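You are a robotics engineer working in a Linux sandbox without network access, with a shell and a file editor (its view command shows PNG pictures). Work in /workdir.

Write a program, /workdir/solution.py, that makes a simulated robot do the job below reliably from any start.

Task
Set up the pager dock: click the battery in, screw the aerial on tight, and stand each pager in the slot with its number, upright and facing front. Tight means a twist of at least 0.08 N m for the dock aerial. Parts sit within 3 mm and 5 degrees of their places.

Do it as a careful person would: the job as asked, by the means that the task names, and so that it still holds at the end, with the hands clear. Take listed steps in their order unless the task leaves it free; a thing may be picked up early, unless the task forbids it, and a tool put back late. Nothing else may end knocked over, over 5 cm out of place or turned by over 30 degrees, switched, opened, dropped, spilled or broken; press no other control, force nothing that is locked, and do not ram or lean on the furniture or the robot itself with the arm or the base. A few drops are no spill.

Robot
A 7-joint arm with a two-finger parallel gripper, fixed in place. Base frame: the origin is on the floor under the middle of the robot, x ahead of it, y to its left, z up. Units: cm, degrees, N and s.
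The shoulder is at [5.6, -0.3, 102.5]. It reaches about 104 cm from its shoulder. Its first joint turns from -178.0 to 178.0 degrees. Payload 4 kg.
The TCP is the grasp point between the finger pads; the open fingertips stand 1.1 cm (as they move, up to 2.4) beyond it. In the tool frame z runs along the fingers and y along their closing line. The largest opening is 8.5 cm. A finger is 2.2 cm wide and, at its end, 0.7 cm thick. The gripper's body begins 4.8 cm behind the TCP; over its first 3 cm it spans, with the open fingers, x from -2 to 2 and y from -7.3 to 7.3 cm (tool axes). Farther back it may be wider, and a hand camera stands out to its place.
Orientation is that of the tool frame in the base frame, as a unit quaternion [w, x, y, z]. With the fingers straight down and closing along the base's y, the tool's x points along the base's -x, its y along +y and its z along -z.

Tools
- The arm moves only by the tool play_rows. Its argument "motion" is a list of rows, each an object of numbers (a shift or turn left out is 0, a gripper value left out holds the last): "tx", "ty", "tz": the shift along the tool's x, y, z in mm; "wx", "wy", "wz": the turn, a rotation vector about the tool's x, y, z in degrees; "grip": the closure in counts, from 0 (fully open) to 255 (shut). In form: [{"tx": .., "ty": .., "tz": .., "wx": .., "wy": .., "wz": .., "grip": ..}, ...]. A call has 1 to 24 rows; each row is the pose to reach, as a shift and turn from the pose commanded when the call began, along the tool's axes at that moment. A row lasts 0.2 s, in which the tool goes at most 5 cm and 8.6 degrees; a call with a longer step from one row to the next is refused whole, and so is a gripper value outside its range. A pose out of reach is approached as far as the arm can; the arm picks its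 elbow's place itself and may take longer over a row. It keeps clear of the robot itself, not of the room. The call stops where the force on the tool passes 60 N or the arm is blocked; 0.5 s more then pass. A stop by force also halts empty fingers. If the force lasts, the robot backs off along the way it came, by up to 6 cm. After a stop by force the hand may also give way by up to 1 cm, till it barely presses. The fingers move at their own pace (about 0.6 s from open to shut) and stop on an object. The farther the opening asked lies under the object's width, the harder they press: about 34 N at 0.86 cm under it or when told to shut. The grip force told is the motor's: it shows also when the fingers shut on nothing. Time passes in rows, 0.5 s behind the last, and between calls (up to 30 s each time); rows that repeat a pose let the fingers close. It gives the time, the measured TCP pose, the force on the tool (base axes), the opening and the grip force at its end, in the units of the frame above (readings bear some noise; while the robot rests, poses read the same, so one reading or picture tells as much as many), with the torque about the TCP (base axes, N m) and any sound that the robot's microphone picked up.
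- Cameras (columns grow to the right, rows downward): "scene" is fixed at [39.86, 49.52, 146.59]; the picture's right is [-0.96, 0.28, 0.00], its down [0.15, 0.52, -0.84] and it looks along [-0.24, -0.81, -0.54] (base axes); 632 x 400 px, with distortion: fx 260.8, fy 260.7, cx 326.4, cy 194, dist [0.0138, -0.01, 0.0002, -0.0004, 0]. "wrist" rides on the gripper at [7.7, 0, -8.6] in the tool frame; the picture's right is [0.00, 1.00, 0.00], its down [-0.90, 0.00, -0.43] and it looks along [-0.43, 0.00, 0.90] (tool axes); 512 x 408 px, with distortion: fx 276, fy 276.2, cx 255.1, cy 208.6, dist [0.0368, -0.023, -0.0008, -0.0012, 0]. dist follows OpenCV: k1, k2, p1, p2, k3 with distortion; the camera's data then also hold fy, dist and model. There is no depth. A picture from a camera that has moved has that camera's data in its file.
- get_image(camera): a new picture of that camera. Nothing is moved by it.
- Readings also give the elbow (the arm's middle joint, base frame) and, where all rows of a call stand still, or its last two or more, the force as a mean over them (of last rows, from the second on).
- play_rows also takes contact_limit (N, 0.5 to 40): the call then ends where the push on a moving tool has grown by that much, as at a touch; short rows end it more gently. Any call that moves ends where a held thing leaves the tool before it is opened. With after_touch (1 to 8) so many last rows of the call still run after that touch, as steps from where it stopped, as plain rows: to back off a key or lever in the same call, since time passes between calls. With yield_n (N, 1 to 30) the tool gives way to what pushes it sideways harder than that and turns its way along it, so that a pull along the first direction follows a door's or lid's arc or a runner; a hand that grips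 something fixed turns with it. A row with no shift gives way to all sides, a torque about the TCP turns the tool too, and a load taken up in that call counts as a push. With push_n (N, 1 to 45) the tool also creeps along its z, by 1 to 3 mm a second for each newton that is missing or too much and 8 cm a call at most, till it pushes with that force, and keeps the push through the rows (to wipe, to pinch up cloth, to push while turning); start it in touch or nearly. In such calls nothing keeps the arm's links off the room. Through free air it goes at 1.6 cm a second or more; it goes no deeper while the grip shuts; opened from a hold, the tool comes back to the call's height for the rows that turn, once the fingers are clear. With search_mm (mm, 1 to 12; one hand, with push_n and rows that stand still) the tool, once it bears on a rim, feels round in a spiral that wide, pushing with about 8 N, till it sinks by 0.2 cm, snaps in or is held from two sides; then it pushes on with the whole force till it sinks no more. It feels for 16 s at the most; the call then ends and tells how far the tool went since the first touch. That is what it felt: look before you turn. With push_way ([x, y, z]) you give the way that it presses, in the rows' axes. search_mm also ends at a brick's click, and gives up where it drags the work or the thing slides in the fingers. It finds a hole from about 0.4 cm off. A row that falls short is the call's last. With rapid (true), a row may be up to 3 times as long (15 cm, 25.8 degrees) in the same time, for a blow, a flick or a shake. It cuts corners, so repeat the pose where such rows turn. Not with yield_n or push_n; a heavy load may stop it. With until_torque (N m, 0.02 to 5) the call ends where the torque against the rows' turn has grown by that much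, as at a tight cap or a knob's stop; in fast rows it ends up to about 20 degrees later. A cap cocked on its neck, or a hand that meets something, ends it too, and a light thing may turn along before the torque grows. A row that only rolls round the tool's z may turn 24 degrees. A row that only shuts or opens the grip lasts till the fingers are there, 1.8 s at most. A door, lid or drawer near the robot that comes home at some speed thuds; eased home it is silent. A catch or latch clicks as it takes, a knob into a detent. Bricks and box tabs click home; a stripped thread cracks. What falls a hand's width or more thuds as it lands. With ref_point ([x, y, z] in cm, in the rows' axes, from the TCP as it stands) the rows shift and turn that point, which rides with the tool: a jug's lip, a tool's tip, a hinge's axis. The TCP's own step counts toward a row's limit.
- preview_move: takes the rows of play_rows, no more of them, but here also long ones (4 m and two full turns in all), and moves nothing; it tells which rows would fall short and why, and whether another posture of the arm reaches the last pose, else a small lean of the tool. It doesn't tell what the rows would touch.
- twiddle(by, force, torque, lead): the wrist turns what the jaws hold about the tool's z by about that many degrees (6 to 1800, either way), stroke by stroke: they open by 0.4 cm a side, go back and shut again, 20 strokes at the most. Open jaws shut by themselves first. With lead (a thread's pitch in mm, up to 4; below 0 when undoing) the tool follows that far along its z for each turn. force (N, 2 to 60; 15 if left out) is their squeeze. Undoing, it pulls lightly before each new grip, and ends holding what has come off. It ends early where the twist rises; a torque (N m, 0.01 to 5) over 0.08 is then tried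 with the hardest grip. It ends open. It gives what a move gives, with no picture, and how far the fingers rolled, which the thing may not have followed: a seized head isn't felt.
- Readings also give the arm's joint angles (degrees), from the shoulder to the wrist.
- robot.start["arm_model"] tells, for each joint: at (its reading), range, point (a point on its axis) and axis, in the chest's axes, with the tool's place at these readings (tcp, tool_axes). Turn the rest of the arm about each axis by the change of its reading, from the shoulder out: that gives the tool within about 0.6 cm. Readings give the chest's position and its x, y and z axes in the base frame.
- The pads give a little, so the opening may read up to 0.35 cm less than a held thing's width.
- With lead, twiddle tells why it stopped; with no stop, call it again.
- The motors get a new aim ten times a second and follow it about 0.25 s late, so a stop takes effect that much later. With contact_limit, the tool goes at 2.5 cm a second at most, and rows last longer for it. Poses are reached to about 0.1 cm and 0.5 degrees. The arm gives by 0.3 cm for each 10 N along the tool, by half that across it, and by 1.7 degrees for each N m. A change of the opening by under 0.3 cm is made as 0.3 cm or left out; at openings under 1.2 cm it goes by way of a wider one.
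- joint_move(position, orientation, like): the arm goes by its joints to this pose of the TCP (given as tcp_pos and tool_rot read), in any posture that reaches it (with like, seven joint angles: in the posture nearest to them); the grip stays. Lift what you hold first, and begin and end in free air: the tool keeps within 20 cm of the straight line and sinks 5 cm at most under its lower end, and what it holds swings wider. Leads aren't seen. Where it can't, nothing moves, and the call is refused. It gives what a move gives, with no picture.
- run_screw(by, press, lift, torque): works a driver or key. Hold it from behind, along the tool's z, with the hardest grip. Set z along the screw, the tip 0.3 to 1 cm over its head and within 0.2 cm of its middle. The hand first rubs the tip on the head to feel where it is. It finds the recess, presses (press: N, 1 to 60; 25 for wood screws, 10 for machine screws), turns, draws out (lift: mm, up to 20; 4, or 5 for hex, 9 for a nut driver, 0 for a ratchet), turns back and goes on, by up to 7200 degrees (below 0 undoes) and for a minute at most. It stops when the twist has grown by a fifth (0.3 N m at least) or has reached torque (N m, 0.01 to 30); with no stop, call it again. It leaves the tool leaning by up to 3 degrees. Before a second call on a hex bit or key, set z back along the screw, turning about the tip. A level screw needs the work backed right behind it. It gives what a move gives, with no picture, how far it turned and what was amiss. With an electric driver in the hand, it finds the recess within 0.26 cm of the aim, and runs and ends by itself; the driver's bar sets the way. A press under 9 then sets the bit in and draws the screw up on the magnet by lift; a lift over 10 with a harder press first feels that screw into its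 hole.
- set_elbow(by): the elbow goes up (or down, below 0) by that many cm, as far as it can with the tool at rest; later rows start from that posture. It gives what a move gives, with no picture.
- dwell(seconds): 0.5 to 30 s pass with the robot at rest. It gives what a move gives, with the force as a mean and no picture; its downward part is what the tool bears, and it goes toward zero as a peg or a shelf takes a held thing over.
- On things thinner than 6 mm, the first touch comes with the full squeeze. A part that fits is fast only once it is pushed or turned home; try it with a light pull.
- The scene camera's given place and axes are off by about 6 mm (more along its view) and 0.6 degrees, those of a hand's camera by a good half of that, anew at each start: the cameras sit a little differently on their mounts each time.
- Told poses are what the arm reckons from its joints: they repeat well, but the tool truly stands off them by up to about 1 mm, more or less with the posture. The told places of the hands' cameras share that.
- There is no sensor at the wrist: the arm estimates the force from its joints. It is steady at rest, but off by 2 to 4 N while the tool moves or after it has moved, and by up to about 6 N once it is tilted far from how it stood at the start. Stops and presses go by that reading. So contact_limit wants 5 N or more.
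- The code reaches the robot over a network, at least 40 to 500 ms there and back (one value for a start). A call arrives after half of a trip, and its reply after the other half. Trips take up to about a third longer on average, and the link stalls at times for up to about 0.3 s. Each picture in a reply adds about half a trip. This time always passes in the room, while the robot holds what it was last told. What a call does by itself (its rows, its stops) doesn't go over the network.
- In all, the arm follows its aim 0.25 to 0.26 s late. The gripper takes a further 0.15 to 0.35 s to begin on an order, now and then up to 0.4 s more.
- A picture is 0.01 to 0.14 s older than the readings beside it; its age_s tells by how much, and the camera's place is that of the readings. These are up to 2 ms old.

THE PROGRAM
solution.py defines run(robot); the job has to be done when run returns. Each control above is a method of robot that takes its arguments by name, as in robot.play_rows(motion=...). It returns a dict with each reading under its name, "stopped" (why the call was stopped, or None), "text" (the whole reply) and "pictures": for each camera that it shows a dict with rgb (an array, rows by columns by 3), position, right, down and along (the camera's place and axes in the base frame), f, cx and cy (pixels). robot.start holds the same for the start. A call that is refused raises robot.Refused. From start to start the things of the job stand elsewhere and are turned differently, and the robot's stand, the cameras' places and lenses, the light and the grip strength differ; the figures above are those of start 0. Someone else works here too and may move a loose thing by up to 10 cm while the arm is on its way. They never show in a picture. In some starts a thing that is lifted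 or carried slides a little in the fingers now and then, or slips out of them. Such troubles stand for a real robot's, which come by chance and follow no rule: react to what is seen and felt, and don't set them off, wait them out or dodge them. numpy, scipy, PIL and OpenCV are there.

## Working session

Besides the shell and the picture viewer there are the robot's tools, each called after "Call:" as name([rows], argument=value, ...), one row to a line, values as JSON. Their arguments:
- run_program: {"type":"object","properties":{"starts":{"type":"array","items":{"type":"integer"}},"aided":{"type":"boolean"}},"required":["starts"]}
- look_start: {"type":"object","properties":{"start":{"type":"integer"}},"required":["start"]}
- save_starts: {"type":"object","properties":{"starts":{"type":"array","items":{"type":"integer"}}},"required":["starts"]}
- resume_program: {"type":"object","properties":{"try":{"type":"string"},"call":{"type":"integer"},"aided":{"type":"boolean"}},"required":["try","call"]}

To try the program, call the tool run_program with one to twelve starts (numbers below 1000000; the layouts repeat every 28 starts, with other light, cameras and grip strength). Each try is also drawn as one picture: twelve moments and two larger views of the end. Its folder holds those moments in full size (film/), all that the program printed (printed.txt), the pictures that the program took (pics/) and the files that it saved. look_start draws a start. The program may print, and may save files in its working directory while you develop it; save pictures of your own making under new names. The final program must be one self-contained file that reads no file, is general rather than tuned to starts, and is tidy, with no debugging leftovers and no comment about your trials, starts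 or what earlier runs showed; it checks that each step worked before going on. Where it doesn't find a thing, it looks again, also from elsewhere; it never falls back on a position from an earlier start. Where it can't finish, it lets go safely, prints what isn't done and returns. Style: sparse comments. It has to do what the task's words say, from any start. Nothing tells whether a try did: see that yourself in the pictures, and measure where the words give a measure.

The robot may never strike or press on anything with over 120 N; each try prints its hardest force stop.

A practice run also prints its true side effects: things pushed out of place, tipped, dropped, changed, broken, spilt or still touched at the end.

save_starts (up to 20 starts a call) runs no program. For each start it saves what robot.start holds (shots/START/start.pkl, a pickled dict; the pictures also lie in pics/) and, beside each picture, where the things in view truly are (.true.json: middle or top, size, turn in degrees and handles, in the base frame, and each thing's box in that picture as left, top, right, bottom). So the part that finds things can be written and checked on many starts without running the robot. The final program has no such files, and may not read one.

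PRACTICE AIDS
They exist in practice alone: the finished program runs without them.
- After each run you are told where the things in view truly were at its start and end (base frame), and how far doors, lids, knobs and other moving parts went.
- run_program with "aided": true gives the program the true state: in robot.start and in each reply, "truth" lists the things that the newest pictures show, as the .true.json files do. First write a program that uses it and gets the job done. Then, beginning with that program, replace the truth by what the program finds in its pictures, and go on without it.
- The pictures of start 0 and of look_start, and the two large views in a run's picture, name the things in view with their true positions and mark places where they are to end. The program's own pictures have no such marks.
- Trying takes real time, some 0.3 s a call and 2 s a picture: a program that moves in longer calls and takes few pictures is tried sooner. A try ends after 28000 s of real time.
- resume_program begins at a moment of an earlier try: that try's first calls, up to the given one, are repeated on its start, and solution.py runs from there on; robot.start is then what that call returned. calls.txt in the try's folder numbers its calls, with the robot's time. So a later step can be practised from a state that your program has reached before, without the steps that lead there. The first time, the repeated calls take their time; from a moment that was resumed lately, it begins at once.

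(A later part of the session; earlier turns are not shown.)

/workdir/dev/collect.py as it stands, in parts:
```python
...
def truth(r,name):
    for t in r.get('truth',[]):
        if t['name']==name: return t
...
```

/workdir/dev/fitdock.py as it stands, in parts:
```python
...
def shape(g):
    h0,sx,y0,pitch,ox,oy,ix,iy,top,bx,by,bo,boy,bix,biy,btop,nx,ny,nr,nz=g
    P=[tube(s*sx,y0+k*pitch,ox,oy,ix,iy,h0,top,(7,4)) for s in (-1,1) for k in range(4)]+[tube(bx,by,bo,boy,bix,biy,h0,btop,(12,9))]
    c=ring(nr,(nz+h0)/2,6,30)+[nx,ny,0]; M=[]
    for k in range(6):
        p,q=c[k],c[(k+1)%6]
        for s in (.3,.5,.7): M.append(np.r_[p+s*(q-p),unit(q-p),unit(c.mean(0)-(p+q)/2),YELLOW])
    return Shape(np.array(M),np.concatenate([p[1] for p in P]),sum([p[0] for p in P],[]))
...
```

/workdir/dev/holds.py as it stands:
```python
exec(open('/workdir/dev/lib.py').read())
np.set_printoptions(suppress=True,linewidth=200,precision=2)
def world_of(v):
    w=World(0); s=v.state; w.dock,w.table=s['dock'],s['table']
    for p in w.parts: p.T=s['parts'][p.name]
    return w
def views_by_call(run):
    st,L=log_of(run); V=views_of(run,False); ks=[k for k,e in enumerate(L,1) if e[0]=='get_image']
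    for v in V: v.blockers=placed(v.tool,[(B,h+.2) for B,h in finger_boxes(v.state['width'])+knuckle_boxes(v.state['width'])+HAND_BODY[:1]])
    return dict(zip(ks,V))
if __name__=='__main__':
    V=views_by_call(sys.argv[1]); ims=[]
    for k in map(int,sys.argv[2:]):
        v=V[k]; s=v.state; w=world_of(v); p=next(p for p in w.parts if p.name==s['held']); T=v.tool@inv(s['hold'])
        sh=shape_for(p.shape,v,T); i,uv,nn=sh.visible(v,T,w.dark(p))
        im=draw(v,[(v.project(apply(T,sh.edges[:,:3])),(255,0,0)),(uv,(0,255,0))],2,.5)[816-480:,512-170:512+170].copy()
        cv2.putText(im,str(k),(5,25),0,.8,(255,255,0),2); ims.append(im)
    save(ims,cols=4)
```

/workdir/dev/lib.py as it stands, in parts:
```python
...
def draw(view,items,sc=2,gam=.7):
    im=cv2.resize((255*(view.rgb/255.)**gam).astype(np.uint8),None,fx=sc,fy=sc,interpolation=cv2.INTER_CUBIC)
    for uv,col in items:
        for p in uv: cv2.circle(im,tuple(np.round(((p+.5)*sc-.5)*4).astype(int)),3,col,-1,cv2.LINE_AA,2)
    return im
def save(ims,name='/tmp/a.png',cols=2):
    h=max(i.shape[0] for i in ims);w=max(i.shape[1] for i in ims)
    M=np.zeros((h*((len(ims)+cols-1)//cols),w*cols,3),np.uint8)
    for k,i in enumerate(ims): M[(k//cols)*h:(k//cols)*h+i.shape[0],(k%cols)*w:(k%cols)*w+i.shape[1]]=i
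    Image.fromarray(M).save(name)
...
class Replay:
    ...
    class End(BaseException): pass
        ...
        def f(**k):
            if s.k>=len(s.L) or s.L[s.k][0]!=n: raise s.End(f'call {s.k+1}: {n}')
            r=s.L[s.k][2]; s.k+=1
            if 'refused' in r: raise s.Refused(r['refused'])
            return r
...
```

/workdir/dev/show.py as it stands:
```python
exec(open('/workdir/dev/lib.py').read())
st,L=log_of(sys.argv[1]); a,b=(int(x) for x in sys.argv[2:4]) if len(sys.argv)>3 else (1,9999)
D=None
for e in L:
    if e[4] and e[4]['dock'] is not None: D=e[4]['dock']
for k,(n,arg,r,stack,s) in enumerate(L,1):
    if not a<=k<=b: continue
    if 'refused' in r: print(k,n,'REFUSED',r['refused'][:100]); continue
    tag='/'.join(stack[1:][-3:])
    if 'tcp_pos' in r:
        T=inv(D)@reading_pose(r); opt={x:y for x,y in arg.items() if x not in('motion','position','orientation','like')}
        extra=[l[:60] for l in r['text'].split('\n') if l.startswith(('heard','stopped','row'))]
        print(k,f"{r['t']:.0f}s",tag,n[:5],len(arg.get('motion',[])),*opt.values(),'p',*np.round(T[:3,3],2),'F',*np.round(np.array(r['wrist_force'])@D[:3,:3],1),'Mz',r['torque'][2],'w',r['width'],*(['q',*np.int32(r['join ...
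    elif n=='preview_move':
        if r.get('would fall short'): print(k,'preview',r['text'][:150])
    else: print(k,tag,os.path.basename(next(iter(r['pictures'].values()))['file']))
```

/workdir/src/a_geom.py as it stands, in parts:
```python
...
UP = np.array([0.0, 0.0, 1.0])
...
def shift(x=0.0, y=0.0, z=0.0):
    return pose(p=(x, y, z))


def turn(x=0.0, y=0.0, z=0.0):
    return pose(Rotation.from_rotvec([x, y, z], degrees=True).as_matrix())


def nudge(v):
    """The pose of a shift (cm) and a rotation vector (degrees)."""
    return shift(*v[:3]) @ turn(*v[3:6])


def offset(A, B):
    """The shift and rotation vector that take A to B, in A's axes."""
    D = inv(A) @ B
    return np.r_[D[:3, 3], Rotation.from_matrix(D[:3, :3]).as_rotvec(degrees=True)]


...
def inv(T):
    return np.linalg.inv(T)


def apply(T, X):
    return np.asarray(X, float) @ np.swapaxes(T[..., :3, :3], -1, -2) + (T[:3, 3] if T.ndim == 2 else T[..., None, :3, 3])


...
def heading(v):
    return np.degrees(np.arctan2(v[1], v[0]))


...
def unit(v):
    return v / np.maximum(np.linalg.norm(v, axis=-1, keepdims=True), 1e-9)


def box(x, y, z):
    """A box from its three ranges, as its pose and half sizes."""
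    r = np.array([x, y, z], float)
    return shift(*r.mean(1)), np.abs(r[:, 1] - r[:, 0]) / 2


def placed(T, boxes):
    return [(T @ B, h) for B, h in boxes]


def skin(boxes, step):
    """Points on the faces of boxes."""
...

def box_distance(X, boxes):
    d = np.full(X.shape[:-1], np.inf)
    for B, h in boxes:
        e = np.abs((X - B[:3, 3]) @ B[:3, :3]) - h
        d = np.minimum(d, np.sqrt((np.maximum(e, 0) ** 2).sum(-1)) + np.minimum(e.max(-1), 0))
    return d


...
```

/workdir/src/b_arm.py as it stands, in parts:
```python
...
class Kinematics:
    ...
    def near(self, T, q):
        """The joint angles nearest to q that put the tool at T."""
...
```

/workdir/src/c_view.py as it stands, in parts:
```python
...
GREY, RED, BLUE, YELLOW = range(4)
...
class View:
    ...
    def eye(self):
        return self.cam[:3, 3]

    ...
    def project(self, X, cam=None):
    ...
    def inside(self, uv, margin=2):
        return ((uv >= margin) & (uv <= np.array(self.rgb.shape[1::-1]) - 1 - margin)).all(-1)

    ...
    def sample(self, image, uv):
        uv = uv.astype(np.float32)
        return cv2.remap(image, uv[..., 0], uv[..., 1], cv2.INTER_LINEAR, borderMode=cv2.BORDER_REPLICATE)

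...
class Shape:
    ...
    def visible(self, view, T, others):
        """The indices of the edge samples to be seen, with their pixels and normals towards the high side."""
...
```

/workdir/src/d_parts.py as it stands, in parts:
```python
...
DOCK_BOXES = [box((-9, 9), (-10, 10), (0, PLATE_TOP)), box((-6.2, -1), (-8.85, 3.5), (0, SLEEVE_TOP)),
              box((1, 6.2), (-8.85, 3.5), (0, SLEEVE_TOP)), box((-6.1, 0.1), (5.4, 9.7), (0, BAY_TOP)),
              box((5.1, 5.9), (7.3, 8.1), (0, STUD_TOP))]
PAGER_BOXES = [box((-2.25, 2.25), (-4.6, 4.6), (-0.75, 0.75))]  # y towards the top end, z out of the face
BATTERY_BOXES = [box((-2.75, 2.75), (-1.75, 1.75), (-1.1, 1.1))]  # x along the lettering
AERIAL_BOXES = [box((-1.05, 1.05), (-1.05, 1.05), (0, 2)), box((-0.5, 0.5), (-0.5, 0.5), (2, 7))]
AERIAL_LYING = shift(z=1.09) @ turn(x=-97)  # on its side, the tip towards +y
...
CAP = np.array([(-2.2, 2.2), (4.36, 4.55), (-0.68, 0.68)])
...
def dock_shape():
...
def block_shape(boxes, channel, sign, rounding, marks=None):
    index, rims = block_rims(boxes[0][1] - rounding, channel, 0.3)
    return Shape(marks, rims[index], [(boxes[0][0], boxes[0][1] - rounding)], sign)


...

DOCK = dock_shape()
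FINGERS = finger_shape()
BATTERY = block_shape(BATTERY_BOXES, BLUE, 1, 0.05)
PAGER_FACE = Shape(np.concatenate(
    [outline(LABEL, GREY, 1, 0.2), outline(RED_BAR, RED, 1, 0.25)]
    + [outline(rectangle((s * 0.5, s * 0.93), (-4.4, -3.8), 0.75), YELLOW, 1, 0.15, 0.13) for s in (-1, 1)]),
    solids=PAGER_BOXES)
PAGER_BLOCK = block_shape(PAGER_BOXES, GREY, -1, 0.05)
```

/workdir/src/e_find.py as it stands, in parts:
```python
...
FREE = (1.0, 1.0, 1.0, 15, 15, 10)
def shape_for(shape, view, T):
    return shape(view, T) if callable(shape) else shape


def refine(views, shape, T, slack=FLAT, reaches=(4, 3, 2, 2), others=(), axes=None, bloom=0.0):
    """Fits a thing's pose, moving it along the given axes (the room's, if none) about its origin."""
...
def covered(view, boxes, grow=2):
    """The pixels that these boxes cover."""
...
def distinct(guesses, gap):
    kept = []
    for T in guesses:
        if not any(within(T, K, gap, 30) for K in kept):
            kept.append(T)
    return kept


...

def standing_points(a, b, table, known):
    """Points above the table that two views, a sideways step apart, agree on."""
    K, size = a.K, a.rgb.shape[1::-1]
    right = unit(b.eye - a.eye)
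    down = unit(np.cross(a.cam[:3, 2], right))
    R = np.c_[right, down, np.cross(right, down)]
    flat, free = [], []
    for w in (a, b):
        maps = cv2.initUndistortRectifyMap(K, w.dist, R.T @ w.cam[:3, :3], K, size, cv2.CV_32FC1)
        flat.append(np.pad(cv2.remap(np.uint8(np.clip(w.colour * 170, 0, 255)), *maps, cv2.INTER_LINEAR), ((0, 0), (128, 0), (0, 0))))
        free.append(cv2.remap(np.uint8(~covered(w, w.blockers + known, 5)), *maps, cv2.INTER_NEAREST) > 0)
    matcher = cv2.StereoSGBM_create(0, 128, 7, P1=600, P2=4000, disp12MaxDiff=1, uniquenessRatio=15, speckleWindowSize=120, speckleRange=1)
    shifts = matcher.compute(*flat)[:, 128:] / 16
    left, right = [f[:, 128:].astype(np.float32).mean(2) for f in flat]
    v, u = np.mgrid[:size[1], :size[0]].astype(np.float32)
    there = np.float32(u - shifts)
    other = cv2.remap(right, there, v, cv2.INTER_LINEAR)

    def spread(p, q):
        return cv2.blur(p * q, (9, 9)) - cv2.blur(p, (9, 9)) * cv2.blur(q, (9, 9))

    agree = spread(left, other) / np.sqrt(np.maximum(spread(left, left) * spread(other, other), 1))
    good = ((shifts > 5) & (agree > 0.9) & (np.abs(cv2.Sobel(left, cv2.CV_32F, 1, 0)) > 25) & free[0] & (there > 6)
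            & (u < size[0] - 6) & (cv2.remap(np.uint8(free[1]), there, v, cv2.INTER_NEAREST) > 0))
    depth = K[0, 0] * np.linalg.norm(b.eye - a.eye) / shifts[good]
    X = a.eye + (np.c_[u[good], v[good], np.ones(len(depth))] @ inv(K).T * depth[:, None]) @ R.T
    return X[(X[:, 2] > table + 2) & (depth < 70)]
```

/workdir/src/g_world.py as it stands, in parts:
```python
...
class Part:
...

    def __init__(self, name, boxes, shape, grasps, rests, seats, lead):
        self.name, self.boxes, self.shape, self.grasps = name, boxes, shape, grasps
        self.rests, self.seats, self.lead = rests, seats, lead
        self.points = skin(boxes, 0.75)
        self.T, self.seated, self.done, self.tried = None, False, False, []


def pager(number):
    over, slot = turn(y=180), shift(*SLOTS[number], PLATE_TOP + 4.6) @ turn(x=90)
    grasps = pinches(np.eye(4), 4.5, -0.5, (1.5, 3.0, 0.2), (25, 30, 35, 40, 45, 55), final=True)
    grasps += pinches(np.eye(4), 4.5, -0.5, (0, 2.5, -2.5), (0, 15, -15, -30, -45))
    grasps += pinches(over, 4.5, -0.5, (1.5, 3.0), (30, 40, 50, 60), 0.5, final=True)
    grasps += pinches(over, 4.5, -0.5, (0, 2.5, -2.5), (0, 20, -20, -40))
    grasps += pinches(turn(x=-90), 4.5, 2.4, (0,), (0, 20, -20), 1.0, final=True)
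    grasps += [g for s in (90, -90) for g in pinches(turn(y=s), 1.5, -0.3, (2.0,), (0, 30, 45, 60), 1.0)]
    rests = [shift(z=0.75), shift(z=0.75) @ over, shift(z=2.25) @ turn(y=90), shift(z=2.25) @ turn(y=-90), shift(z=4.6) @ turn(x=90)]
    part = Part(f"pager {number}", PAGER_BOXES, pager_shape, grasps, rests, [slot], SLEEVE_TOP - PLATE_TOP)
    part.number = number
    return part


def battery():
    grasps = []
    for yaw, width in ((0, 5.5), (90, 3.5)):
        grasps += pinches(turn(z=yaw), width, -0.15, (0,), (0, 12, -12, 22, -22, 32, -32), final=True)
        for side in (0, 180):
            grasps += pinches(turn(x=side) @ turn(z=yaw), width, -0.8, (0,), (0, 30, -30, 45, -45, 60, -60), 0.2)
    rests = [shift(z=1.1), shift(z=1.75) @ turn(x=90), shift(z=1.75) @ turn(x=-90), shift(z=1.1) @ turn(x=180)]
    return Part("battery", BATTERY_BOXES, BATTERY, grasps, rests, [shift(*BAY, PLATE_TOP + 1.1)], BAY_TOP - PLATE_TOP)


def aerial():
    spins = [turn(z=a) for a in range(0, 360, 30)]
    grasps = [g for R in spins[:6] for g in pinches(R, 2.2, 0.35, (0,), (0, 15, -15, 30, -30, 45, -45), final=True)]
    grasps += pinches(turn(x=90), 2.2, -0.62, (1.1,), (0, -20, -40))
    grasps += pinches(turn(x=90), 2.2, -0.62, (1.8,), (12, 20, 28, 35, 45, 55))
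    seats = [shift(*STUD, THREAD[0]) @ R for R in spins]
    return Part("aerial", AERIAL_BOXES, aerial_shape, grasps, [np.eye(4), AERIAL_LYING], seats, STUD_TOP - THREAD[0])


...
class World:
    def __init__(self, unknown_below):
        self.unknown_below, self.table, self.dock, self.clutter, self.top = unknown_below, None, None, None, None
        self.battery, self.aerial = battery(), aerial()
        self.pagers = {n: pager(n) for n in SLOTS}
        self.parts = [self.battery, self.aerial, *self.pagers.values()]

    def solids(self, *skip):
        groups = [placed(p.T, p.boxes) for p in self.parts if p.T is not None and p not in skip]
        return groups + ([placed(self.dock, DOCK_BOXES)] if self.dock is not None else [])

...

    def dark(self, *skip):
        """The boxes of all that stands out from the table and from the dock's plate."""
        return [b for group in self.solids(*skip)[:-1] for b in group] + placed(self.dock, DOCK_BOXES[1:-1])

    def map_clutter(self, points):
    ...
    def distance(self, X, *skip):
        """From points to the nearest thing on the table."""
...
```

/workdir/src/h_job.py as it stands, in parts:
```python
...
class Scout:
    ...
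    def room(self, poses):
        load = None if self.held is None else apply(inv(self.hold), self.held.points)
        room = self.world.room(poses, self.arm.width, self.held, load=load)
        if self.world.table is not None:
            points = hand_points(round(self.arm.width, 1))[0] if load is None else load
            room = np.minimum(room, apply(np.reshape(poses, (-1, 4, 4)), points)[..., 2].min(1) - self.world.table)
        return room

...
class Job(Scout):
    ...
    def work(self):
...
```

```bash
cd /workdir && cat > /tmp/t.py <<'E'
exec(open('/workdir/dev/lib.py').read())
np.set_printoptions(suppress=True,linewidth=200,precision=1)
r=Replay('017_start25'); job=Job(r)
sw=Scout.swings
def swings(self,q,goal):
    ok=sw(self,q,goal)
    if r.k>94:
        poses, links = self.arm.kin.links(np.linspace(q, goal, 8 + int(np.abs(goal - q).max() / 2.5)))
        way = poses[:, :3, 3]
        stray = cKDTree(np.linspace(way[0], way[-1], 30)).query(way)[0].max()
        print(r.k,q,goal,ok,round(stray,1),round(way[[0, -1], 2].min() - way[:, 2].min(),1),self.room(poses).min().round(1))
        if r.k>97: raise r.End()
    return ok
Scout.swings=swings
try: job.work()
except r.End as e: print('end',e,r.k)
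E
timeout 500 python /tmp/t.py 2>&1 | head -40
```

```text
Trying again: the battery isn't where it was.
96 [-11.8  25.8  -0.8  81.2  13.1  63.6 126.1] [-54.   42.4   0.   52.  -15.   88.1 -80.2] False 1.8 0.7 -1.7
96 [-11.8  25.8  -0.8  81.2  13.1  63.6 126.1] [-58.9  43.1 -12.   51.7  -6.9  87.3 -84.6] False 2.2 0.7 -1.7
96 [-11.8  25.8  -0.8  81.2  13.1  63.6 126.1] [-49.   42.4  12.   52.3 -22.8  89.6 -76. ] False 1.5 0.8 -1.7
96 [-11.8  25.8  -0.8  81.2  13.1  63.6 126.1] [-63.9  44.6 -25.   51.3   2.1  87.  -89.6] False 2.5 1.0 -1.7
96 [-11.8  25.8  -0.8  81.2  13.1  63.6 126.1] [-43.7  43.2  25.   52.7 -31.2  91.9 -71.6] False 1.4 1.1 -1.7
96 [-11.8  25.8  -0.8  81.2  13.1  63.6 126.1] [-68.9  47.4 -40.   51.   13.2  87.8 -95.7] False 3.0 1.5 -1.7
96 [-11.8  25.8  -0.8  81.2  13.1  63.6 126.1] [-38.   45.2  40.   53.  -41.   95.5 -66.7] False 1.7 1.7 -1.7
96 [-11.8  24.5  -1.   75.7  12.5  70.2 127.7] [-54.   42.3   0.   44.9 -15.   95.1 -82.1] False 2.0 0.6 -1.5
96 [-11.8  24.5  -1.   75.7  12.5  70.2 127.7] [-58.4  42.9 -12.   44.5  -7.   94.3 -86. ] False 2.3 0.6 -1.5
96 [-11.8  24.5  -1.   75.7  12.5  70.2 127.7] [-49.5  42.2  12.   45.2 -22.9  96.4 -78.3] False 1.7 0.7 -1.5
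96 [-11.8  24.5  -1.   75.7  12.5  70.2 127.7] [-62.8  44.3 -25.   44.2   2.   94.1 -90.5] False 2.6 0.8 -1.6
96 [-11.8  24.5  -1.   75.7  12.5  70.2 127.7] [-44.7  42.9  25.   45.5 -31.4  98.5 -74.3] False 1.5 0.9 -1.6
96 [-11.8  24.5  -1.   75.7  12.5  70.2 127.7] [-67.3  46.8 -40.   43.9  13.   94.7 -95.8] False 3.0 1.3 -1.7
96 [-11.8  24.5  -1.   75.7  12.5  70.2 127.7] [-39.6  44.7  40.   45.9 -41.3 101.7 -70. ] False 1.6 1.4 -1.7
96 [-11.8  23.8  -0.9  69.4  12.   77.  129.3] [-54.   43.3   0.   35.5 -15.4 103.1 -84.3] False 2.2 0.5 -0.9
96 [-11.8  23.8  -0.9  69.4  12.   77.  129.3] [-57.6  43.9 -12.   35.2  -7.  102.4 -87.7] False 2.5 0.5 -1.2
96 [-11.8  23.8  -0.9  69.4  12.   77.  129.3] [-50.3  43.2  12.   35.9 -23.6 104.3 -81. ] False 1.9 0.5 -0.6
96 [-11.8  23.8  -0.9  69.4  12.   77.  129.3] [-61.2  45.1 -25.   34.9   2.4 102.3 -91.5] False 2.8 0.6 -1.4
96 [-11.8  23.8  -0.9  69.4  12.   77.  129.3] [-46.3  43.7  25.   36.2 -32.5 106.  -77.6] False 1.7 0.7 -0.4
96 [-11.8  23.8  -0.9  69.4  12.   77.  129.3] [-64.8  47.3 -40.   34.5  13.6 102.8 -95.9] False 3.1 0.9 -1.5
97 [-11.8  25.8  -0.8  81.2  13.1  63.6 126.1] [-54.   42.4   0.   52.  -15.   88.1 -80.2] False 1.8 0.7 -1.7
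97 [-11.8  25.8  -0.8  81.2  13.1  63.6 126.1] [-58.9  43.1 -12.   51.7  -6.9  87.3 -84.6] False 2.2 0.7 -1.7
97 [-11.8  25.8  -0.8  81.2  13.1  63.6 126.1] [-49.   42.4  12.   52.3 -22.8  89.6 -76. ] False 1.5 0.8 -1.7
97 [-11.8  25.8  -0.8  81.2  13.1  63.6 126.1] [-63.9  44.6 -25.   51.3   2.1  87.  -89.6] False 2.5 1.0 -1.7
97 [-11.8  25.8  -0.8  81.2  13.1  63.6 126.1] [-43.7  43.2  25.   52.7 -31.2  91.9 -71.6] False 1.4 1.1 -1.7
97 [-11.8  25.8  -0.8  81.2  13.1  63.6 126.1] [-68.9  47.4 -40.   51.   13.2  87.8 -95.7] False 3.0 1.5 -1.7
97 [-11.8  25.8  -0.8  81.2  13.1  63.6 126.1] [-38.   45.2  40.   53.  -41.   95.5 -66.7] False 1.7 1.7 -1.7
97 [-11.8  24.5  -1.   75.7  12.5  70.2 127.7] [-54.   42.3   0.   44.9 -15.   95.1 -82.1] False 2.0 0.6 -1.5
97 [-11.8  24.5  -1.   75.7  12.5  70.2 127.7] [-58.4  42.9 -12.   44.5  -7.   94.3 -86. ] False 2.3 0.6 -1.5
97 [-11.8  24.5  -1.   75.7  12.5  70.2 127.7] [-49.5  42.2  12.   45.2 -22.9  96.4 -78.3] False 1.7 0.7 -1.5
97 [-11.8  24.5  -1.   75.7  12.5  70.2 127.7] [-62.8  44.3 -25.   44.2   2.   94.1 -90.5] False 2.6 0.8 -1.6
97 [-11.8  24.5  -1.   75.7  12.5  70.2 127.7] [-44.7  42.9  25.   45.5 -31.4  98.5 -74.3] False 1.5 0.9 -1.6
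97 [-11.8  24.5  -1.   75.7  12.5  70.2 127.7] [-67.3  46.8 -40.   43.9  13.   94.7 -95.8] False 3.0 1.3 -1.7
97 [-11.8  24.5  -1.   75.7  12.5  70.2 127.7] [-39.6  44.7  40.   45.9 -41.3 101.7 -70. ] False 1.6 1.4 -1.7
97 [-11.8  23.8  -0.9  69.4  12.   77.  129.3] [-54.   43.3   0.   35.5 -15.4 103.1 -84.3] False 2.2 0.5 -0.9
97 [-11.8  23.8  -0.9  69.4  12.   77.  129.3] [-57.6  43.9 -12.   35.2  -7.  102.4 -87.7] False 2.5 0.5 -1.2
97 [-11.8  23.8  -0.9  69.4  12.   77.  129.3] [-50.3  43.2  12.   35.9 -23.6 104.3 -81. ] False 1.9 0.5 -0.6
97 [-11.8  23.8  -0.9  69.4  12.   77.  129.3] [-61.2  45.1 -25.   34.9   2.4 102.3 -91.5] False 2.8 0.6 -1.4
97 [-11.8  23.8  -0.9  69.4  12.   77.  129.3] [-46.3  43.7  25.   36.2 -32.5 106.  -77.6] False 1.7 0.7 -0.4
```

```bash
cd /workdir && python dev/show.py 017_start25 319 410 | grep png | head -30; python - <<'E'
exec(open('/workdir/dev/holds.py').read().split("if __name__")[0])
V=views_by_call('017_start25'); ks=[k for k in V if 331<k<360][:4]
print(ks); save([draw(V[k],[],1,.8) for k in ks])
for k in ks: print(V[k].truth.get('number eight pager'))
E
```

```text
322 inspect/look_at/look 365_wrist.png
325 inspect/look_at/look 368_wrist.png
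328 inspect/look_at/look 371_wrist.png
331 inspect/look_at/look 374_wrist.png
334 search/look_at/look 377_wrist.png
346 search/look_at/look 390_wrist.png
349 search/look_at/look 393_wrist.png
352 search/look_at/look 396_wrist.png
355 search/look_at/look 399_wrist.png
358 search/look_at/look 402_wrist.png
361 search/look_at/look 406_wrist.png
377 search/look_at/look 422_wrist.png
380 search/look_at/look 425_wrist.png
383 search/look_at/look 428_wrist.png
386 search/look_at/look 431_wrist.png
389 search/look_at/look 435_wrist.png
392 search/look_at/look 438_wrist.png
395 search/look_at/look 441_wrist.png
398 search/look_at/look 444_wrist.png
401 search/look_at/look 447_wrist.png
404 search/look_at/look 450_wrist.png
407 search/look_at/look 453_wrist.png
410 search/look_at/look 456_wrist.png
[334, 346, 349, 352]
{'name': 'number eight pager', 'centre': [40.6, -15.2, 91.6], 'size': [4.5, 1.5, 9.2], 'yaw': 43.0, 'tilt': 90, 'foot_top_z': [90.9, 92.4]}
{'name': 'number eight pager', 'centre': [40.6, -15.2, 91.6], 'size': [4.5, 1.5, 9.2], 'yaw': 43.0, 'tilt': 90, 'foot_top_z': [90.9, 92.4]}
{'name': 'number eight pager', 'centre': [40.6, -15.2, 91.6], 'size': [4.5, 1.5, 9.2], 'yaw': 43.0, 'tilt': 90, 'foot_top_z': [90.9, 92.4]}
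{'name': 'number eight pager', 'centre': [40.6, -15.2, 91.6], 'size': [4.5, 1.5, 9.2], 'yaw': 43.0, 'tilt': 90, 'foot_top_z': [90.9, 92.4]}
```

View /tmp/a.png

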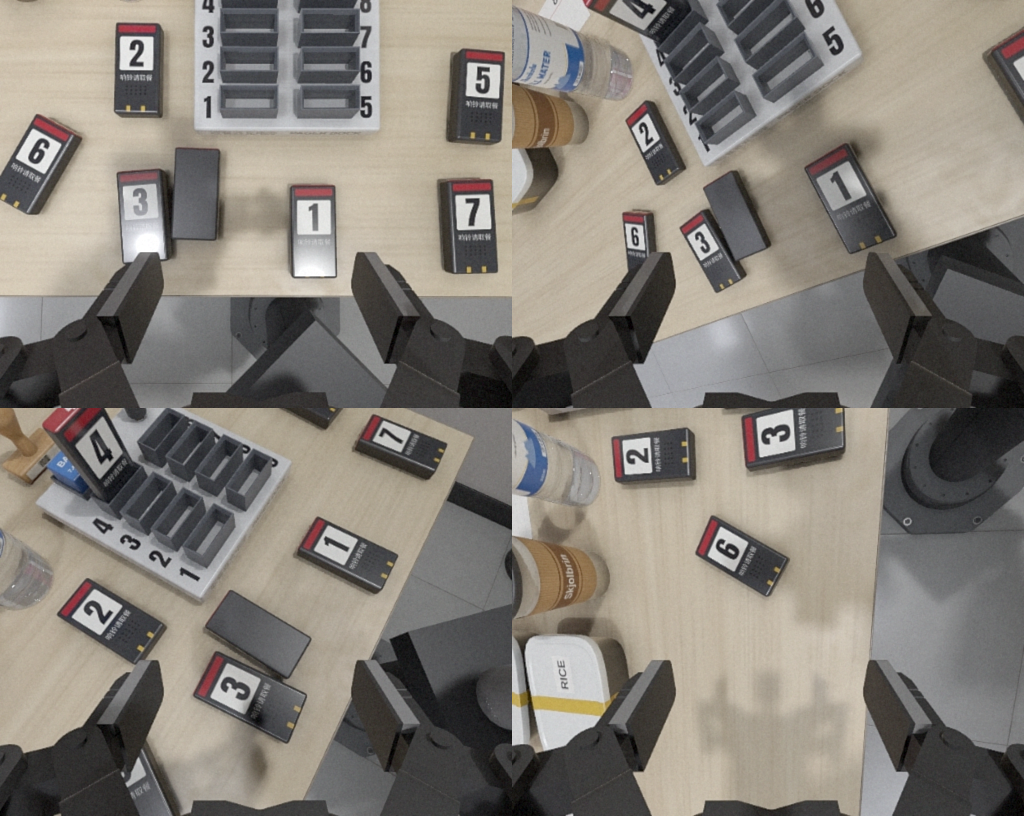

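```bash
cd /workdir && python dev/show.py 017_start25 842 866 q | cut -c1-170; sed -n '244,256p' runs/017_start25/log.txt
```

```text
842 1653s by_joints/follow/glide play_ 1 p 5.19 -17.86 9.13 F 0.1 -2.3 -0.5 Mz -0.08 w 6.01 q -48 6 -2 108 0 64 -89
843 1656s <genexpr>/by_joints/swing_to joint 0 p 1.47 -17.81 9.32 F -1.3 -1.1 -2.1 Mz -0.05 w 6.01 q -4 29 0 102 38 90 -145
844 pick/sight/look 905_wrist.png
845 1661s come_down/lower/glide play_ 20 8 p 1.54 -17.9 4.54 F -0.3 -2.7 -0.6 Mz 0.26 w 6.01 q -5 34 0 105 39 84 -150
846 pick/sight/look 907_wrist.png
847 1664s come_down/lower/glide play_ 9 8 p 1.53 -17.84 2.37 F 0.8 -0.7 0.4 Mz 0.05 w 6.01 q -4 36 0 106 39 82 -152
848 1666s fetch/pick/grip play_ 1 p 1.51 -17.84 2.37 F 0.8 -0.6 0.4 Mz 0.04 w 4.49 q -4 36 0 106 39 82 -152
849 1667s pick/rise/glide play_ 4 p 1.54 -17.87 5.87 F 0.7 -2.3 -1.4 Mz -0.1 w 4.49 q -4 32 0 104 38 86 -149
850 pick/check_hold/look 911_wrist.png
852 1674s by_rows/follow/glide play_ 24 p 3.65 -9.45 15.44 F -0.7 -3.3 -0.7 Mz -0.05 w 4.49 q -74 -6 -28 119 -6 31 -174
853 1675s by_rows/follow/glide play_ 1 p 3.63 -9.44 15.43 F -0.7 -3.4 -0.8 Mz -0.07 w 4.49 q -74 -6 -28 119 -6 31 -174
854 carry/check_hold/look 915_wrist.png
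855 1677s line_up/settle/glide play_ 4 p 3.65 -9.39 13.45 F -0.6 -1.5 0.6 Mz 0.09 w 4.49 q -74 -4 -28 121 -5 27 -175
856 insert/check_hold/look 917_wrist.png
857 1679s insert/lower/glide play_ 24 7 p 3.56 -9.39 12.85 F -0.7 -3.4 0.8 Mz 0.14 w 4.49 q -75 -4 -30 123 -5 25 -175 stopped in row 9: the force on the tool changed by a
858 1680s insert/rise/glide play_ 1 p 3.57 -9.43 13.5 F -0.2 -3.0 -0.6 Mz -0.19 w 4.49 q -75 -5 -29 122 -6 27 -175
859 insert/check_hold/look 920_wrist.png
860 1683s insert/lower/glide play_ 24 7 p 3.65 -9.45 12.88 F -1.3 -3.8 0.8 Mz -0.07 w 4.49 q -75 -4 -29 123 -5 25 -175 stopped in row 9: the force on the tool changed by 
861 1684s insert/rise/glide play_ 1 p 3.56 -9.41 13.47 F -0.9 -2.9 -0.3 Mz -0.16 w 4.49 q -75 -4 -29 122 -5 27 -175
862 insert/check_hold/look 924_wrist.png
863 1685s line_up/settle/glide play_ 1 p 3.6 -9.27 13.48 F 0.1 -3.5 -0.2 Mz -0.02 w 4.49 q -75 -4 -29 122 -5 27 -175
864 1687s insert/lower/glide play_ 24 7 p 3.61 -9.22 12.87 F 0.4 -3.3 2.1 Mz 0.1 w 4.49 q -75 -4 -30 122 -4 25 -176 stopped in row 9: the force on the tool changed by as 
865 1688s insert/rise/glide play_ 1 p 3.61 -9.26 13.48 F -0.5 -3.3 1.0 Mz -0.18 w 4.49 q -75 -4 -29 122 -5 27 -175
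866 insert/check_hold/look 928_wrist.png
841 move pager 5 True [[0.0, -0.8, -0.6], [0.0, 3.9, 1.6]]
844 sight [-0.09 -0.09 -0.15] 1.0
846 sight [ 0.03 -0.03  0.11] 0.99
850 hold [ 0.02  0.08 -0.01 -0.16  0.05 -0.2 ] 0.99 1.8
854 hold [ 0.02 -0.03 -0.09  1.4   0.03 -0.1 ] 0.87 1.4
856 hold [ 0.02 -0.03 -0.07  1.31  0.05 -0.08] 0.87 1.3
857 touch (0, 0) 2.15
859 hold [ 0.02 -0.02 -0.07  1.28  0.05 -0.09] 0.87 1.3
860 touch (0, 0) 2.17
862 hold [ 0.02 -0.03 -0.07  1.31  0.04 -0.07] 0.87 1.3
864 touch (0, 0.13) 2.16
866 hold [ 0.02 -0.03 -0.09  1.34  0.03 -0.08] 0.88 1.4
868 touch (0, -0.13) 2.16
```

```bash
cd /workdir && sed -n '200,330p' runs/017_start25/log.txt | grep -vE "hold|touch|seat|sight" | cut -c1-60 | awk '{printf "%s; ", $0} END {print ""}'; python - <<'E'
exec(open('/workdir/dev/holds.py').read().split("if __name__")[0])
V=views_by_call('017_start25'); ims=[]
for k in (856,862):
    v=V[k]; s=v.state; w=world_of(v); p=next(p for p in w.parts if p.name==s['held']); T=v.tool@inv(s['hold'])
    i,uv,n=DOCK.visible(v,w.dock,[b for q in w.parts if q is not p and q.T is not None for b in placed(q.T,q.boxes)]+placed(T,p.boxes))
    ims.append(draw(v,[(uv,(0,255,0)),(v.project(apply(T,PAGER_FACE.edges[:,:3])),(255,255,0))],2,.6))
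    print(offset(w.dock@p.seats[0],T), v.truth['pager dock'], w.dock[:3,3], heading(w.dock[:3,0]))
save(ims[:1],cols=1)
E
```

```text
731 move pager 6 True [[0.0, -0.6, -0.8], [0.0, 2.2, 1.9]]; 751 in 0.54; 755 dock [-0.03  0.01 -0.06] 0.74; 755 move pager 1 False [[0.0, 0.0, -1.0], [0.0, 0.0, 1.7]]; 772 move pager 1 True [[0.0, -0.8, -0.6], [0.0, 2.4, 1.6]]; 787 in -0.05; 792 dock [-0.03 -0.   -0.13] 0.63; 792 move pager 5 False [[0.0, 0.0, -1.0], [0.0, 0.0, 1.7]]; 803 TROUBLE the arm was stopped on its way; 808 dock [0.07 0.02 0.15] 0.93; 812 dock [ 0.02 -0.03 -0.05] 0.78; 816 dock [ 0.09 -0.02 -0.3 ] 0.77; 819 dock [-0.11  0.03  0.35] 0.77; 825 move pager 5 False [[0.0, 0.0, -1.0], [0.0, 0.0, 1.7]]; 841 move pager 5 True [[0.0, -0.8, -0.6], [0.0, 3.9, 1.6]]; 905 TROUBLE the pager 5 doesn't go into its place; 916 dock [ 0.02 -0.04 -0.  ] 0.9; 919 dock [-0.    0.04 -0.05] 0.79; 923 dock [ 0.08 -0.01 -0.29] 0.77; 926 dock [-0.1   0.01  0.37] 0.76; 945 move pager 5 True [[0.0, -0.6, -0.8], [0.0, 3.7, 1.9]]; 962 in 0.08; 967 dock [-0.    0.02 -0.03] 0.65; 970 dock [0.06 0.41 0.29] 0.59; 973 dock [-0.18 -0.01 -0.8 ] 0.56; 976 dock [ 0.2  -0.46  0.21] 0.82; 980 dock [-0.06  0.06  0.35] 0.71; 983 dock [-0.    0.   -0.09] 0.65; 986 dock [ 0.03 -0.06 -0.12] 0.55; 989 dock [-0.04  0.04  0.25] 0.67; 1068 dock [ 0.01  0.33 -0.12] 0.54; 1071 dock [-0.06 -0.28 -0.02] 0.79; 1075 dock [ 0.13 -0.08 -0.21] 0.81; 1079 dock [-0.12  0.01  0.15] 0.75; 1092 move pager 3 False [[0.0, -0.4, -0.9], [0.0, 1.9, 1.9]]; 1098 TROUBLE the fingers met something; 1103 dock [ 0.04  0.01 -0.02] 0.77; 1106 dock [-0.04 -0.    0.09] 0.77; 
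[ 0.03  2.72 -0.06 -0.13  0.06  0.14] {'name': 'pager dock', 'centre': [45.6, -32.9, 93.1], 'size': [18.0, 20.0, 4.4], 'yaw': -135.0, 'tilt': 0, 'foot_top_z': [90.9, 95.3]} [ 45.63 -32.9   90.88] -134.86094193627844
[ 0.    2.81 -0.05  0.19  0.15  0.08] {'name': 'pager dock', 'centre': [45.6, -32.9, 93.1], 'size': [18.0, 20.0, 4.4], 'yaw': -135.0, 'tilt': 0, 'foot_top_z': [90.9, 95.3]} [ 45.63 -32.9   90.88] -134.86094193627844
```

View /tmp/a.png

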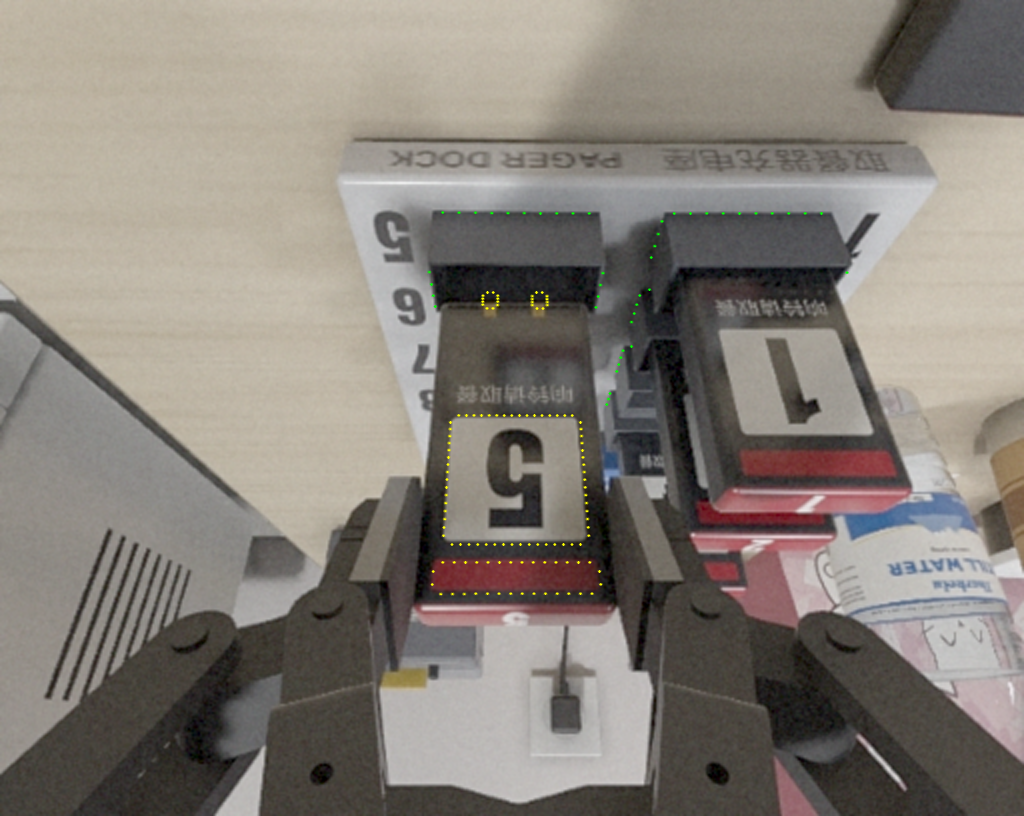

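```bash
cd /workdir && cat > /tmp/t.py <<'E'
exec(open('/workdir/dev/holds.py').read().split("if __name__")[0])
V=views_by_call('017_start25')
for k in (850,854,862):
    v=V[k]; s=v.state; w=world_of(v); p=next(p for p in w.parts if p.name==s['held']); was=v.tool@inv(s['hold']); dark=w.dark(p)
    falling = v.tool @ turn(y=np.degrees(np.arctan2(-v.tool[2, 0], -v.tool[2, 2])))
    for a in (-12,-8,-4,0,4,8,12):
      for slack in ((0.07, 0.05, 0.2, 0.5, 1, 0.5),(0.15, 0.05, 0.3, 0.5, 4, 0.5)):
        T,sh=refine([v],p.shape,v.tool@turn(y=a)@inv(s['hold']),slack,(7,4,2,2),dark,falling,1.0)
        print(k,a,offset(v.tool,T@s['hold']),round(sh,2),end='   ')
      print()
E
python /tmp/t.py
```

```text
850 -12 [  0.35  -0.03  -0.21  -0.05 -12.05  -0.02] 0.58   850 -12 [ 0.02 -0.03 -0.14 -0.17 -0.66  0.06] 0.99   
850 -8 [ 0.43  0.05 -0.47  0.3  -5.59 -0.14] 0.75   850 -8 [ 0.   -0.03 -0.12 -0.18 -0.51  0.06] 0.99   
850 -4 [ 0.08 -0.03 -0.19 -0.17 -1.25  0.07] 1.0   850 -4 [-0.01 -0.03 -0.11 -0.18 -0.39  0.07] 0.99   
850 0 [-0.06 -0.04 -0.06 -0.19  0.16  0.07] 0.99   850 0 [-0.03 -0.03 -0.1  -0.19 -0.18  0.07] 0.99   
850 4 [-0.25 -0.03  0.07 -0.16  3.11  0.08] 0.9   850 4 [-0.04 -0.04 -0.08 -0.19  0.03  0.07] 0.99   
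850 8 [-0.35 -0.03  0.07 -0.09  8.32  0.05] 0.64   850 8 [-0.3  -0.03  0.03 -0.09  7.18  0.05] 0.64   
850 12 [-0.47 -0.03  0.11 -0.09 12.34  0.05] 0.62   850 12 [ 0.24 -0.03  0.19 -0.12 12.2   0.08] 0.28   
854 -12 [  0.17  -0.02   0.19  -0.07 -12.08   0.01] 0.5   854 -12 [ 0.   -0.03  0.19 -0.06 -3.09 -0.  ] 1.0   
854 -8 [ 0.05 -0.03  0.17 -0.04 -4.26  0.01] 0.95   854 -8 [ 0.05 -0.03  0.15 -0.08 -3.35  0.01] 1.0   
854 -4 [ 0.08 -0.03  0.11 -0.08 -3.6   0.01] 1.0   854 -4 [ 0.09 -0.03  0.1  -0.09 -3.59  0.01] 1.0   
854 0 [ 0.05 -0.03  0.06 -0.1  -1.4   0.03] 0.87   854 0 [ 0.12 -0.03  0.06 -0.07 -3.71  0.01] 1.0   
854 4 [-0.09 -0.03  0.09 -0.08  4.49  0.03] 0.61   854 4 [ 0.18 -0.03 -0.   -0.1  -3.88  0.04] 1.0   
854 8 [-0.08  0.02 -0.   -0.03  8.31  0.05] 0.48   854 8 [-0.38 -0.03  0.27 -0.06 11.73  0.03] 0.59   
854 12 [-0.12  0.04 -0.06  0.01 12.39  0.05] 0.48   854 12 [-0.49 -0.02  0.26 -0.06 16.95  0.05] 0.55   
862 -12 [  0.17  -0.02   0.19  -0.06 -12.04  -0.  ] 0.5   862 -12 [-0.   -0.03  0.2  -0.04 -2.98 -0.01] 1.0   
862 -8 [ 0.05 -0.03  0.18 -0.02 -4.42 -0.01] 0.91   862 -8 [ 0.04 -0.03  0.15 -0.05 -3.19 -0.  ] 1.0   
862 -4 [ 0.08 -0.03  0.11 -0.07 -3.52 -0.  ] 1.0   862 -4 [ 0.08 -0.03  0.11 -0.07 -3.48  0.01] 1.0   
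862 0 [ 0.05 -0.03  0.04 -0.08 -1.31  0.01] 0.87   862 0 [ 0.11 -0.03  0.07 -0.06 -3.62  0.  ] 1.0   
862 4 [-0.08 -0.03  0.08 -0.08  4.46  0.04] 0.61   862 4 [ 0.16 -0.03  0.02 -0.07 -3.8   0.02] 1.0   
862 8 [-0.08  0.02 -0.01 -0.02  8.24  0.04] 0.48   862 8 [-0.37 -0.03  0.26 -0.07 11.57  0.04] 0.59   
862 12 [-0.12  0.04 -0.06  0.01 12.4   0.05] 0.48   862 12 [-0.46 -0.02  0.24 -0.06 16.56  0.05] 0.54   
```

```bash
cd /workdir && cp -r src dev/src_017 && python - <<'E'
import re
p='src/a_geom.py'; s=open(p).read()
s=s.replace('''def box_distance(X, boxes):''','''def panels(boxes, step):
    """Rows of a point on the faces of boxes and its normal, whose length is the area that it stands for."""
    rows = []
    for (B, h), axis, side in itertools.product(boxes, range(3), (-1, 1)):
        counts = np.where(np.arange(3) == axis, 1, np.ceil(2 * h / step)).astype(int)
        X = np.stack(np.meshgrid(*[(np.arange(n) + 0.5) * 2 * a / n - a for a, n in zip(h, counts)]), -1).reshape(-1, 3)
        X[:, axis] = side * h[axis]
        rows.append(np.c_[apply(B, X), np.tile(side * B[:3, axis] * 4 * h.prod() / h[axis] / len(X), (len(X), 1))])
    return np.concatenate(rows)


def box_distance(X, boxes):''')
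s=s.replace('''def nudge(v):
    """The pose of a shift (cm) and a rotation vector (degrees)."""
    return shift(*v[:3]) @ turn(*v[3:6])
''','''def nudge(v):
    """The pose of a shift (cm) and a rotation vector (degrees), or the poses of rows of these."""
    v = np.asarray(v, float)
    T = np.zeros(v.shape[:-1] + (4, 4))
    T[..., :3, :3] = Rotation.from_rotvec(v[..., 3:6].reshape(-1, 3), degrees=True).as_matrix().reshape(v.shape[:-1] + (3, 3))
    T[..., :3, 3], T[..., 3, 3] = v[..., :3], 1
    return T
''')
open(p,'w').write(s)

p='src/d_parts.py'; s=open(p).read()
s=s.replace('''DOCK = dock_shape()
''','''def coat(boxes, paint, step, margin):
    """Panels of a paint on boxes, and a halo round them that counts against it. Rows: point, normal, paint."""
    body, halo = panels(boxes, step), panels([(B, h + margin) for B, h in boxes], 1.2 * step)
    rows = np.r_[body * np.repeat([1, 1.5], 3), halo * np.repeat([1, -0.5], 3)]
    return np.c_[rows, np.repeat([1, -1], [len(body), len(halo)]), np.full(len(rows), paint)]


def pager_coat():
    cap, bar = panels([box(*CAP)], 0.8), panels([box((-1.83, 1.83), (3.48, 4.16), (0.7, 0.75))], 0.8)
    red = np.r_[cap[cap[:, 4] > 0], bar[bar[:, 5] > 0]] * np.repeat([1, 2.5], 3)
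    return np.r_[coat(PAGER_BOXES, GREY, 1.0, 0.7), np.c_[red, np.tile([1, RED], (len(red), 1))]]


DOCK = dock_shape()
''')
s=s.replace('''PAGER_BLOCK = block_shape(PAGER_BOXES, GREY, -1, 0.05)
''','''PAGER_BLOCK = block_shape(PAGER_BOXES, GREY, -1, 0.05)
PAGER_COAT = pager_coat()
BATTERY_COAT = coat(BATTERY_BOXES, BLUE, 0.9, 0.6)
AERIAL_COAT = coat([(B, h * [0.85, 0.85, 1]) for B, h in AERIAL_BOXES], GREY, 0.7, 0.4)
''')
open(p,'w').write(s)
E
cat > src/e_fine_stray.py <<'E'
E
rm src/e_fine_stray.py
cat > /tmp/stray.py <<'E'
def evidence(view, dock, things):
    """For each paint, a picture that is 1 where it shows on something unknown, -1 where it is missing, else 0."""
    (r, g, b), grey = np.moveaxis(view.colour, -1, 0), view.layers[..., GREY]
    plate, walls = covered(view, placed(dock, DOCK_BOXES[:1])), covered(view, placed(dock, DOCK.solids), 1)
    taken, tint = covered(view, view.blockers + things), cv2.blur((r - b) / (r + b + 0.1), (3, 3))
    table = np.percentile(tint[grey > np.percentile(grey, 50)], 60)
    red, blue = [cv2.morphologyEx(np.uint8(m), cv2.MORPH_CLOSE, np.ones((n, n))) > 0
                 for m, n in ((r - g > 0.33 * r + 0.03, 5), (b - r > 0.3 * b + 0.03, 9))]
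    odd = (grey < 0.4) | red | (~plate & (tint < table - 0.055))
    maps = np.dstack([np.where(walls, 0, 2.0 * odd - 1), np.where(red, 1, walls - 1), np.where(blue, 1, walls - 1)])
    return cv2.GaussianBlur(np.float32(maps * ~taken[..., None]), (0, 0), 1.5)


def likeness(sights, coat, poses):
    """The area over which a coat at each pose agrees with the evidence, less that where it doesn't."""
    X, N = apply(poses, coat[:, :3]), coat[:, 3:6] @ poses[:, :3, :3].transpose(0, 2, 1)
    total = 0
    for view, maps in sights:
        uv = view.project(X)
        facing = np.maximum(0, coat[:, 6] * (N * unit(view.eye - poses[:, None, :3, 3])).sum(-1)) * coat[:, 6]
        total = total + (view.sample(maps, uv)[:, np.arange(len(coat)), coat[:, 7].astype(int)] * facing * view.inside(uv)).sum(1)
    return total / len(sights)
E
```

```text
(no output)
```

```bash
cd /workdir && python - <<'E'
p='src/e_find.py'; s=open(p).read()
new=open('/tmp/stray.py').read()+'''

def find_stray(views, part, world, near):
    """The pose of a part that lies anyhow, on anything, within a hand's length of a spot; or None."""
    rng, step, paint = np.random.default_rng(0), 0.6, int(part.coat[0, 7])
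    sights = [(w, evidence(w, world.dock, world.things(part))) for w in views]
    corner = np.r_[near[:2] - 21, world.table - 2]
    cells = corner + step * np.moveaxis(np.indices((70, 70, 28)), 0, -1)
    free = np.minimum(world.distance(cells, part), cells[..., 2] - world.table)
    votes = np.array([w.sample(maps[..., paint], uv) * w.inside(uv) for w, maps in sights for uv in [w.project(cells.reshape(70, -1, 3))]])
    chance = ((votes.min(0) > -0.3) & (votes.sum(0) > 1)).ravel() * (free.ravel() > 0.3) * np.exp(-free.ravel() / 2)
    if not chance.any():
        return None
    probes, middle = skin(part.boxes, 2.3), shift(*part.points.mean(0))
    area = np.linalg.norm(part.coat[part.coat[:, 6] > 0, 3:6], axis=1).sum() / 6

    def merit(poses):
        gap = ndimage.map_coordinates(free, np.moveaxis((apply(poses, probes) - corner) / step, -1, 0), order=1, mode="nearest").min(1)
        return likeness(sights, part.coat, poses) / area - 0.4 * np.maximum(np.abs(gap) - 0.1, 0) - 0.02 * (poses[:, 2, 3] - world.table)

    def moved(poses, steps):
        """Shifts and turns in the room's axes, about the part's middle."""
        T, D = poses @ middle, nudge(steps)
        D[..., :3, :3], D[..., :3, 3] = D[..., :3, :3] @ T[..., :3, :3], D[..., :3, 3] + T[..., :3, 3]
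        return D @ inv(middle)

    n, flips = 3000, np.array([middle @ turn(*v) @ inv(middle) for v in np.r_[np.zeros((1, 3)), 180 * np.eye(3)]])
    poses = moved(np.array(part.rests)[rng.integers(len(part.rests), size=n)], np.eye(6)[5] * rng.uniform(0, 360, (n, 1)))
    spots = cells.reshape(-1, 3)[rng.choice(chance.size, n, p=chance / chance.sum())]
    poses = moved(poses, np.c_[spots - (poses @ middle)[:, :3, 3], rng.normal(size=(n, 3)) * rng.choice([0, 30], (n, 1))])
    merits = merit(poses)
    for count, size in zip(np.geomspace(40, 6, 20).astype(int), np.geomspace(1, 0.12, 20)):
        poses = poses[np.argsort(-merits)[:count], None]
        steps = rng.normal(size=(count, 28, 6)) * (rng.random((count, 28, 6)) < 0.5) * size * [1, 1, 1, 15, 15, 15]
        trials = np.concatenate([poses @ flips, moved(poses, steps)], 1)
        merits = merit(trials.reshape(-1, 4, 4)).reshape(count, -1)
        poses, merits = trials[np.arange(count), merits.argmax(1)], merits.max(1)
    best = (None, 0.0)
    for T in distinct(poses[np.argsort(-merits)], 0.5)[:3]:
        fits = [refine(views, part.outline, T, FREE, (6, 4, 3, 2, 2), world.dark(part))]
        rest = max(part.rests, key=lambda R: R[2, :3] @ T[2, :3])
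        swing = Rotation.align_vectors([UP], [T[:3, :3] @ rest[2, :3]])[0].as_rotvec(degrees=True)
        if np.linalg.norm(swing) < 12 or part.rests[-1] is AERIAL_LYING:
            pass
        T, share = fits[0]
        log("stray", np.round(merit(np.array([T])), 2), round(share, 2), np.round(merits.max(), 2))
        best = max(best, (T, share + merit(np.array([T]))[0]), key=lambda f: f[1])
    return best[0]


def standing_points'''
s=s.replace('def standing_points',new,1)
open(p,'w').write(s)
p='src/g_world.py'; s=open(p).read()
s=s.replace('''    def __init__(self, name, boxes, shape, grasps, rests, seats, lead):
        self.name, self.boxes, self.shape, self.grasps = name, boxes, shape, grasps
''','''    def __init__(self, name, boxes, shape, coat, grasps, rests, seats, lead):
        self.name, self.boxes, self.shape, self.coat, self.grasps = name, boxes, shape, coat, grasps
        self.outline = shape
''')
s=s.replace('PAGER_BOXES, pager_shape, grasps','PAGER_BOXES, pager_shape, PAGER_COAT, grasps').replace('BATTERY_BOXES, BATTERY, grasps','BATTERY_BOXES, BATTERY, BATTERY_COAT, grasps').replace('AERIAL_BOXES, aerial_shape, grasps','AERIAL_BOXES, aerial_shape, AERIAL_COAT, grasps')
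s=s.replace('''    def dark(self, *skip):
        """The boxes of all that stands out from the table and from the dock's plate."""
        return [b for group in self.solids(*skip)[:-1] for b in group] + placed(self.dock, DOCK_BOXES[1:-1])
''','''    def things(self, *skip):
        return [b for group in self.solids(*skip)[:-1] for b in group]

    def dark(self, *skip):
        """The boxes of all that stands out from the table and from the dock's plate."""
        return self.things(*skip) + placed(self.dock, DOCK_BOXES[1:-1])
''')
open(p,'w').write(s)
E
cat > /tmp/t.py <<'E'
exec(open('/workdir/dev/holds.py').read().split("if __name__")[0])
def log(*a): print(*a)
V=views_by_call('017_start25'); vs=[V[k] for k in (334,346,349)]
w=world_of(V[352]); p=w.pagers[8]; p.T=None; w.unknown_below=-np.inf
t=time.time(); T=find_stray(vs,p,w,apply(w.dock,(-2.9,-12.5,0))); print(time.time()-t); print(T, heading(T[:3,0]))
ims=[]
for v in vs:
    m=evidence(v,w.dock,w.things(p)); sh=shape_for(p.shape,v,T); i,uv,nn=sh.visible(v,T,w.dark(p))
    ims+= [draw(v,[(uv,(0,255,0)),(v.project(apply(T,[(0,4.6,0)])),(255,0,0))],1,.8), np.uint8(127+127*m[...,[1,0,2]])]
save(ims)
E
python /tmp/t.py
```

```text
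stray [1.5] 0.57 1.54
1.2918975353240967
[[  0.73   0.68  -0.05  40.51]
 [  0.68  -0.73  -0.01 -15.24]
 [ -0.05  -0.02  -1.    91.79]
 [  0.     0.     0.     1.  ]] 43.05463082680303
```

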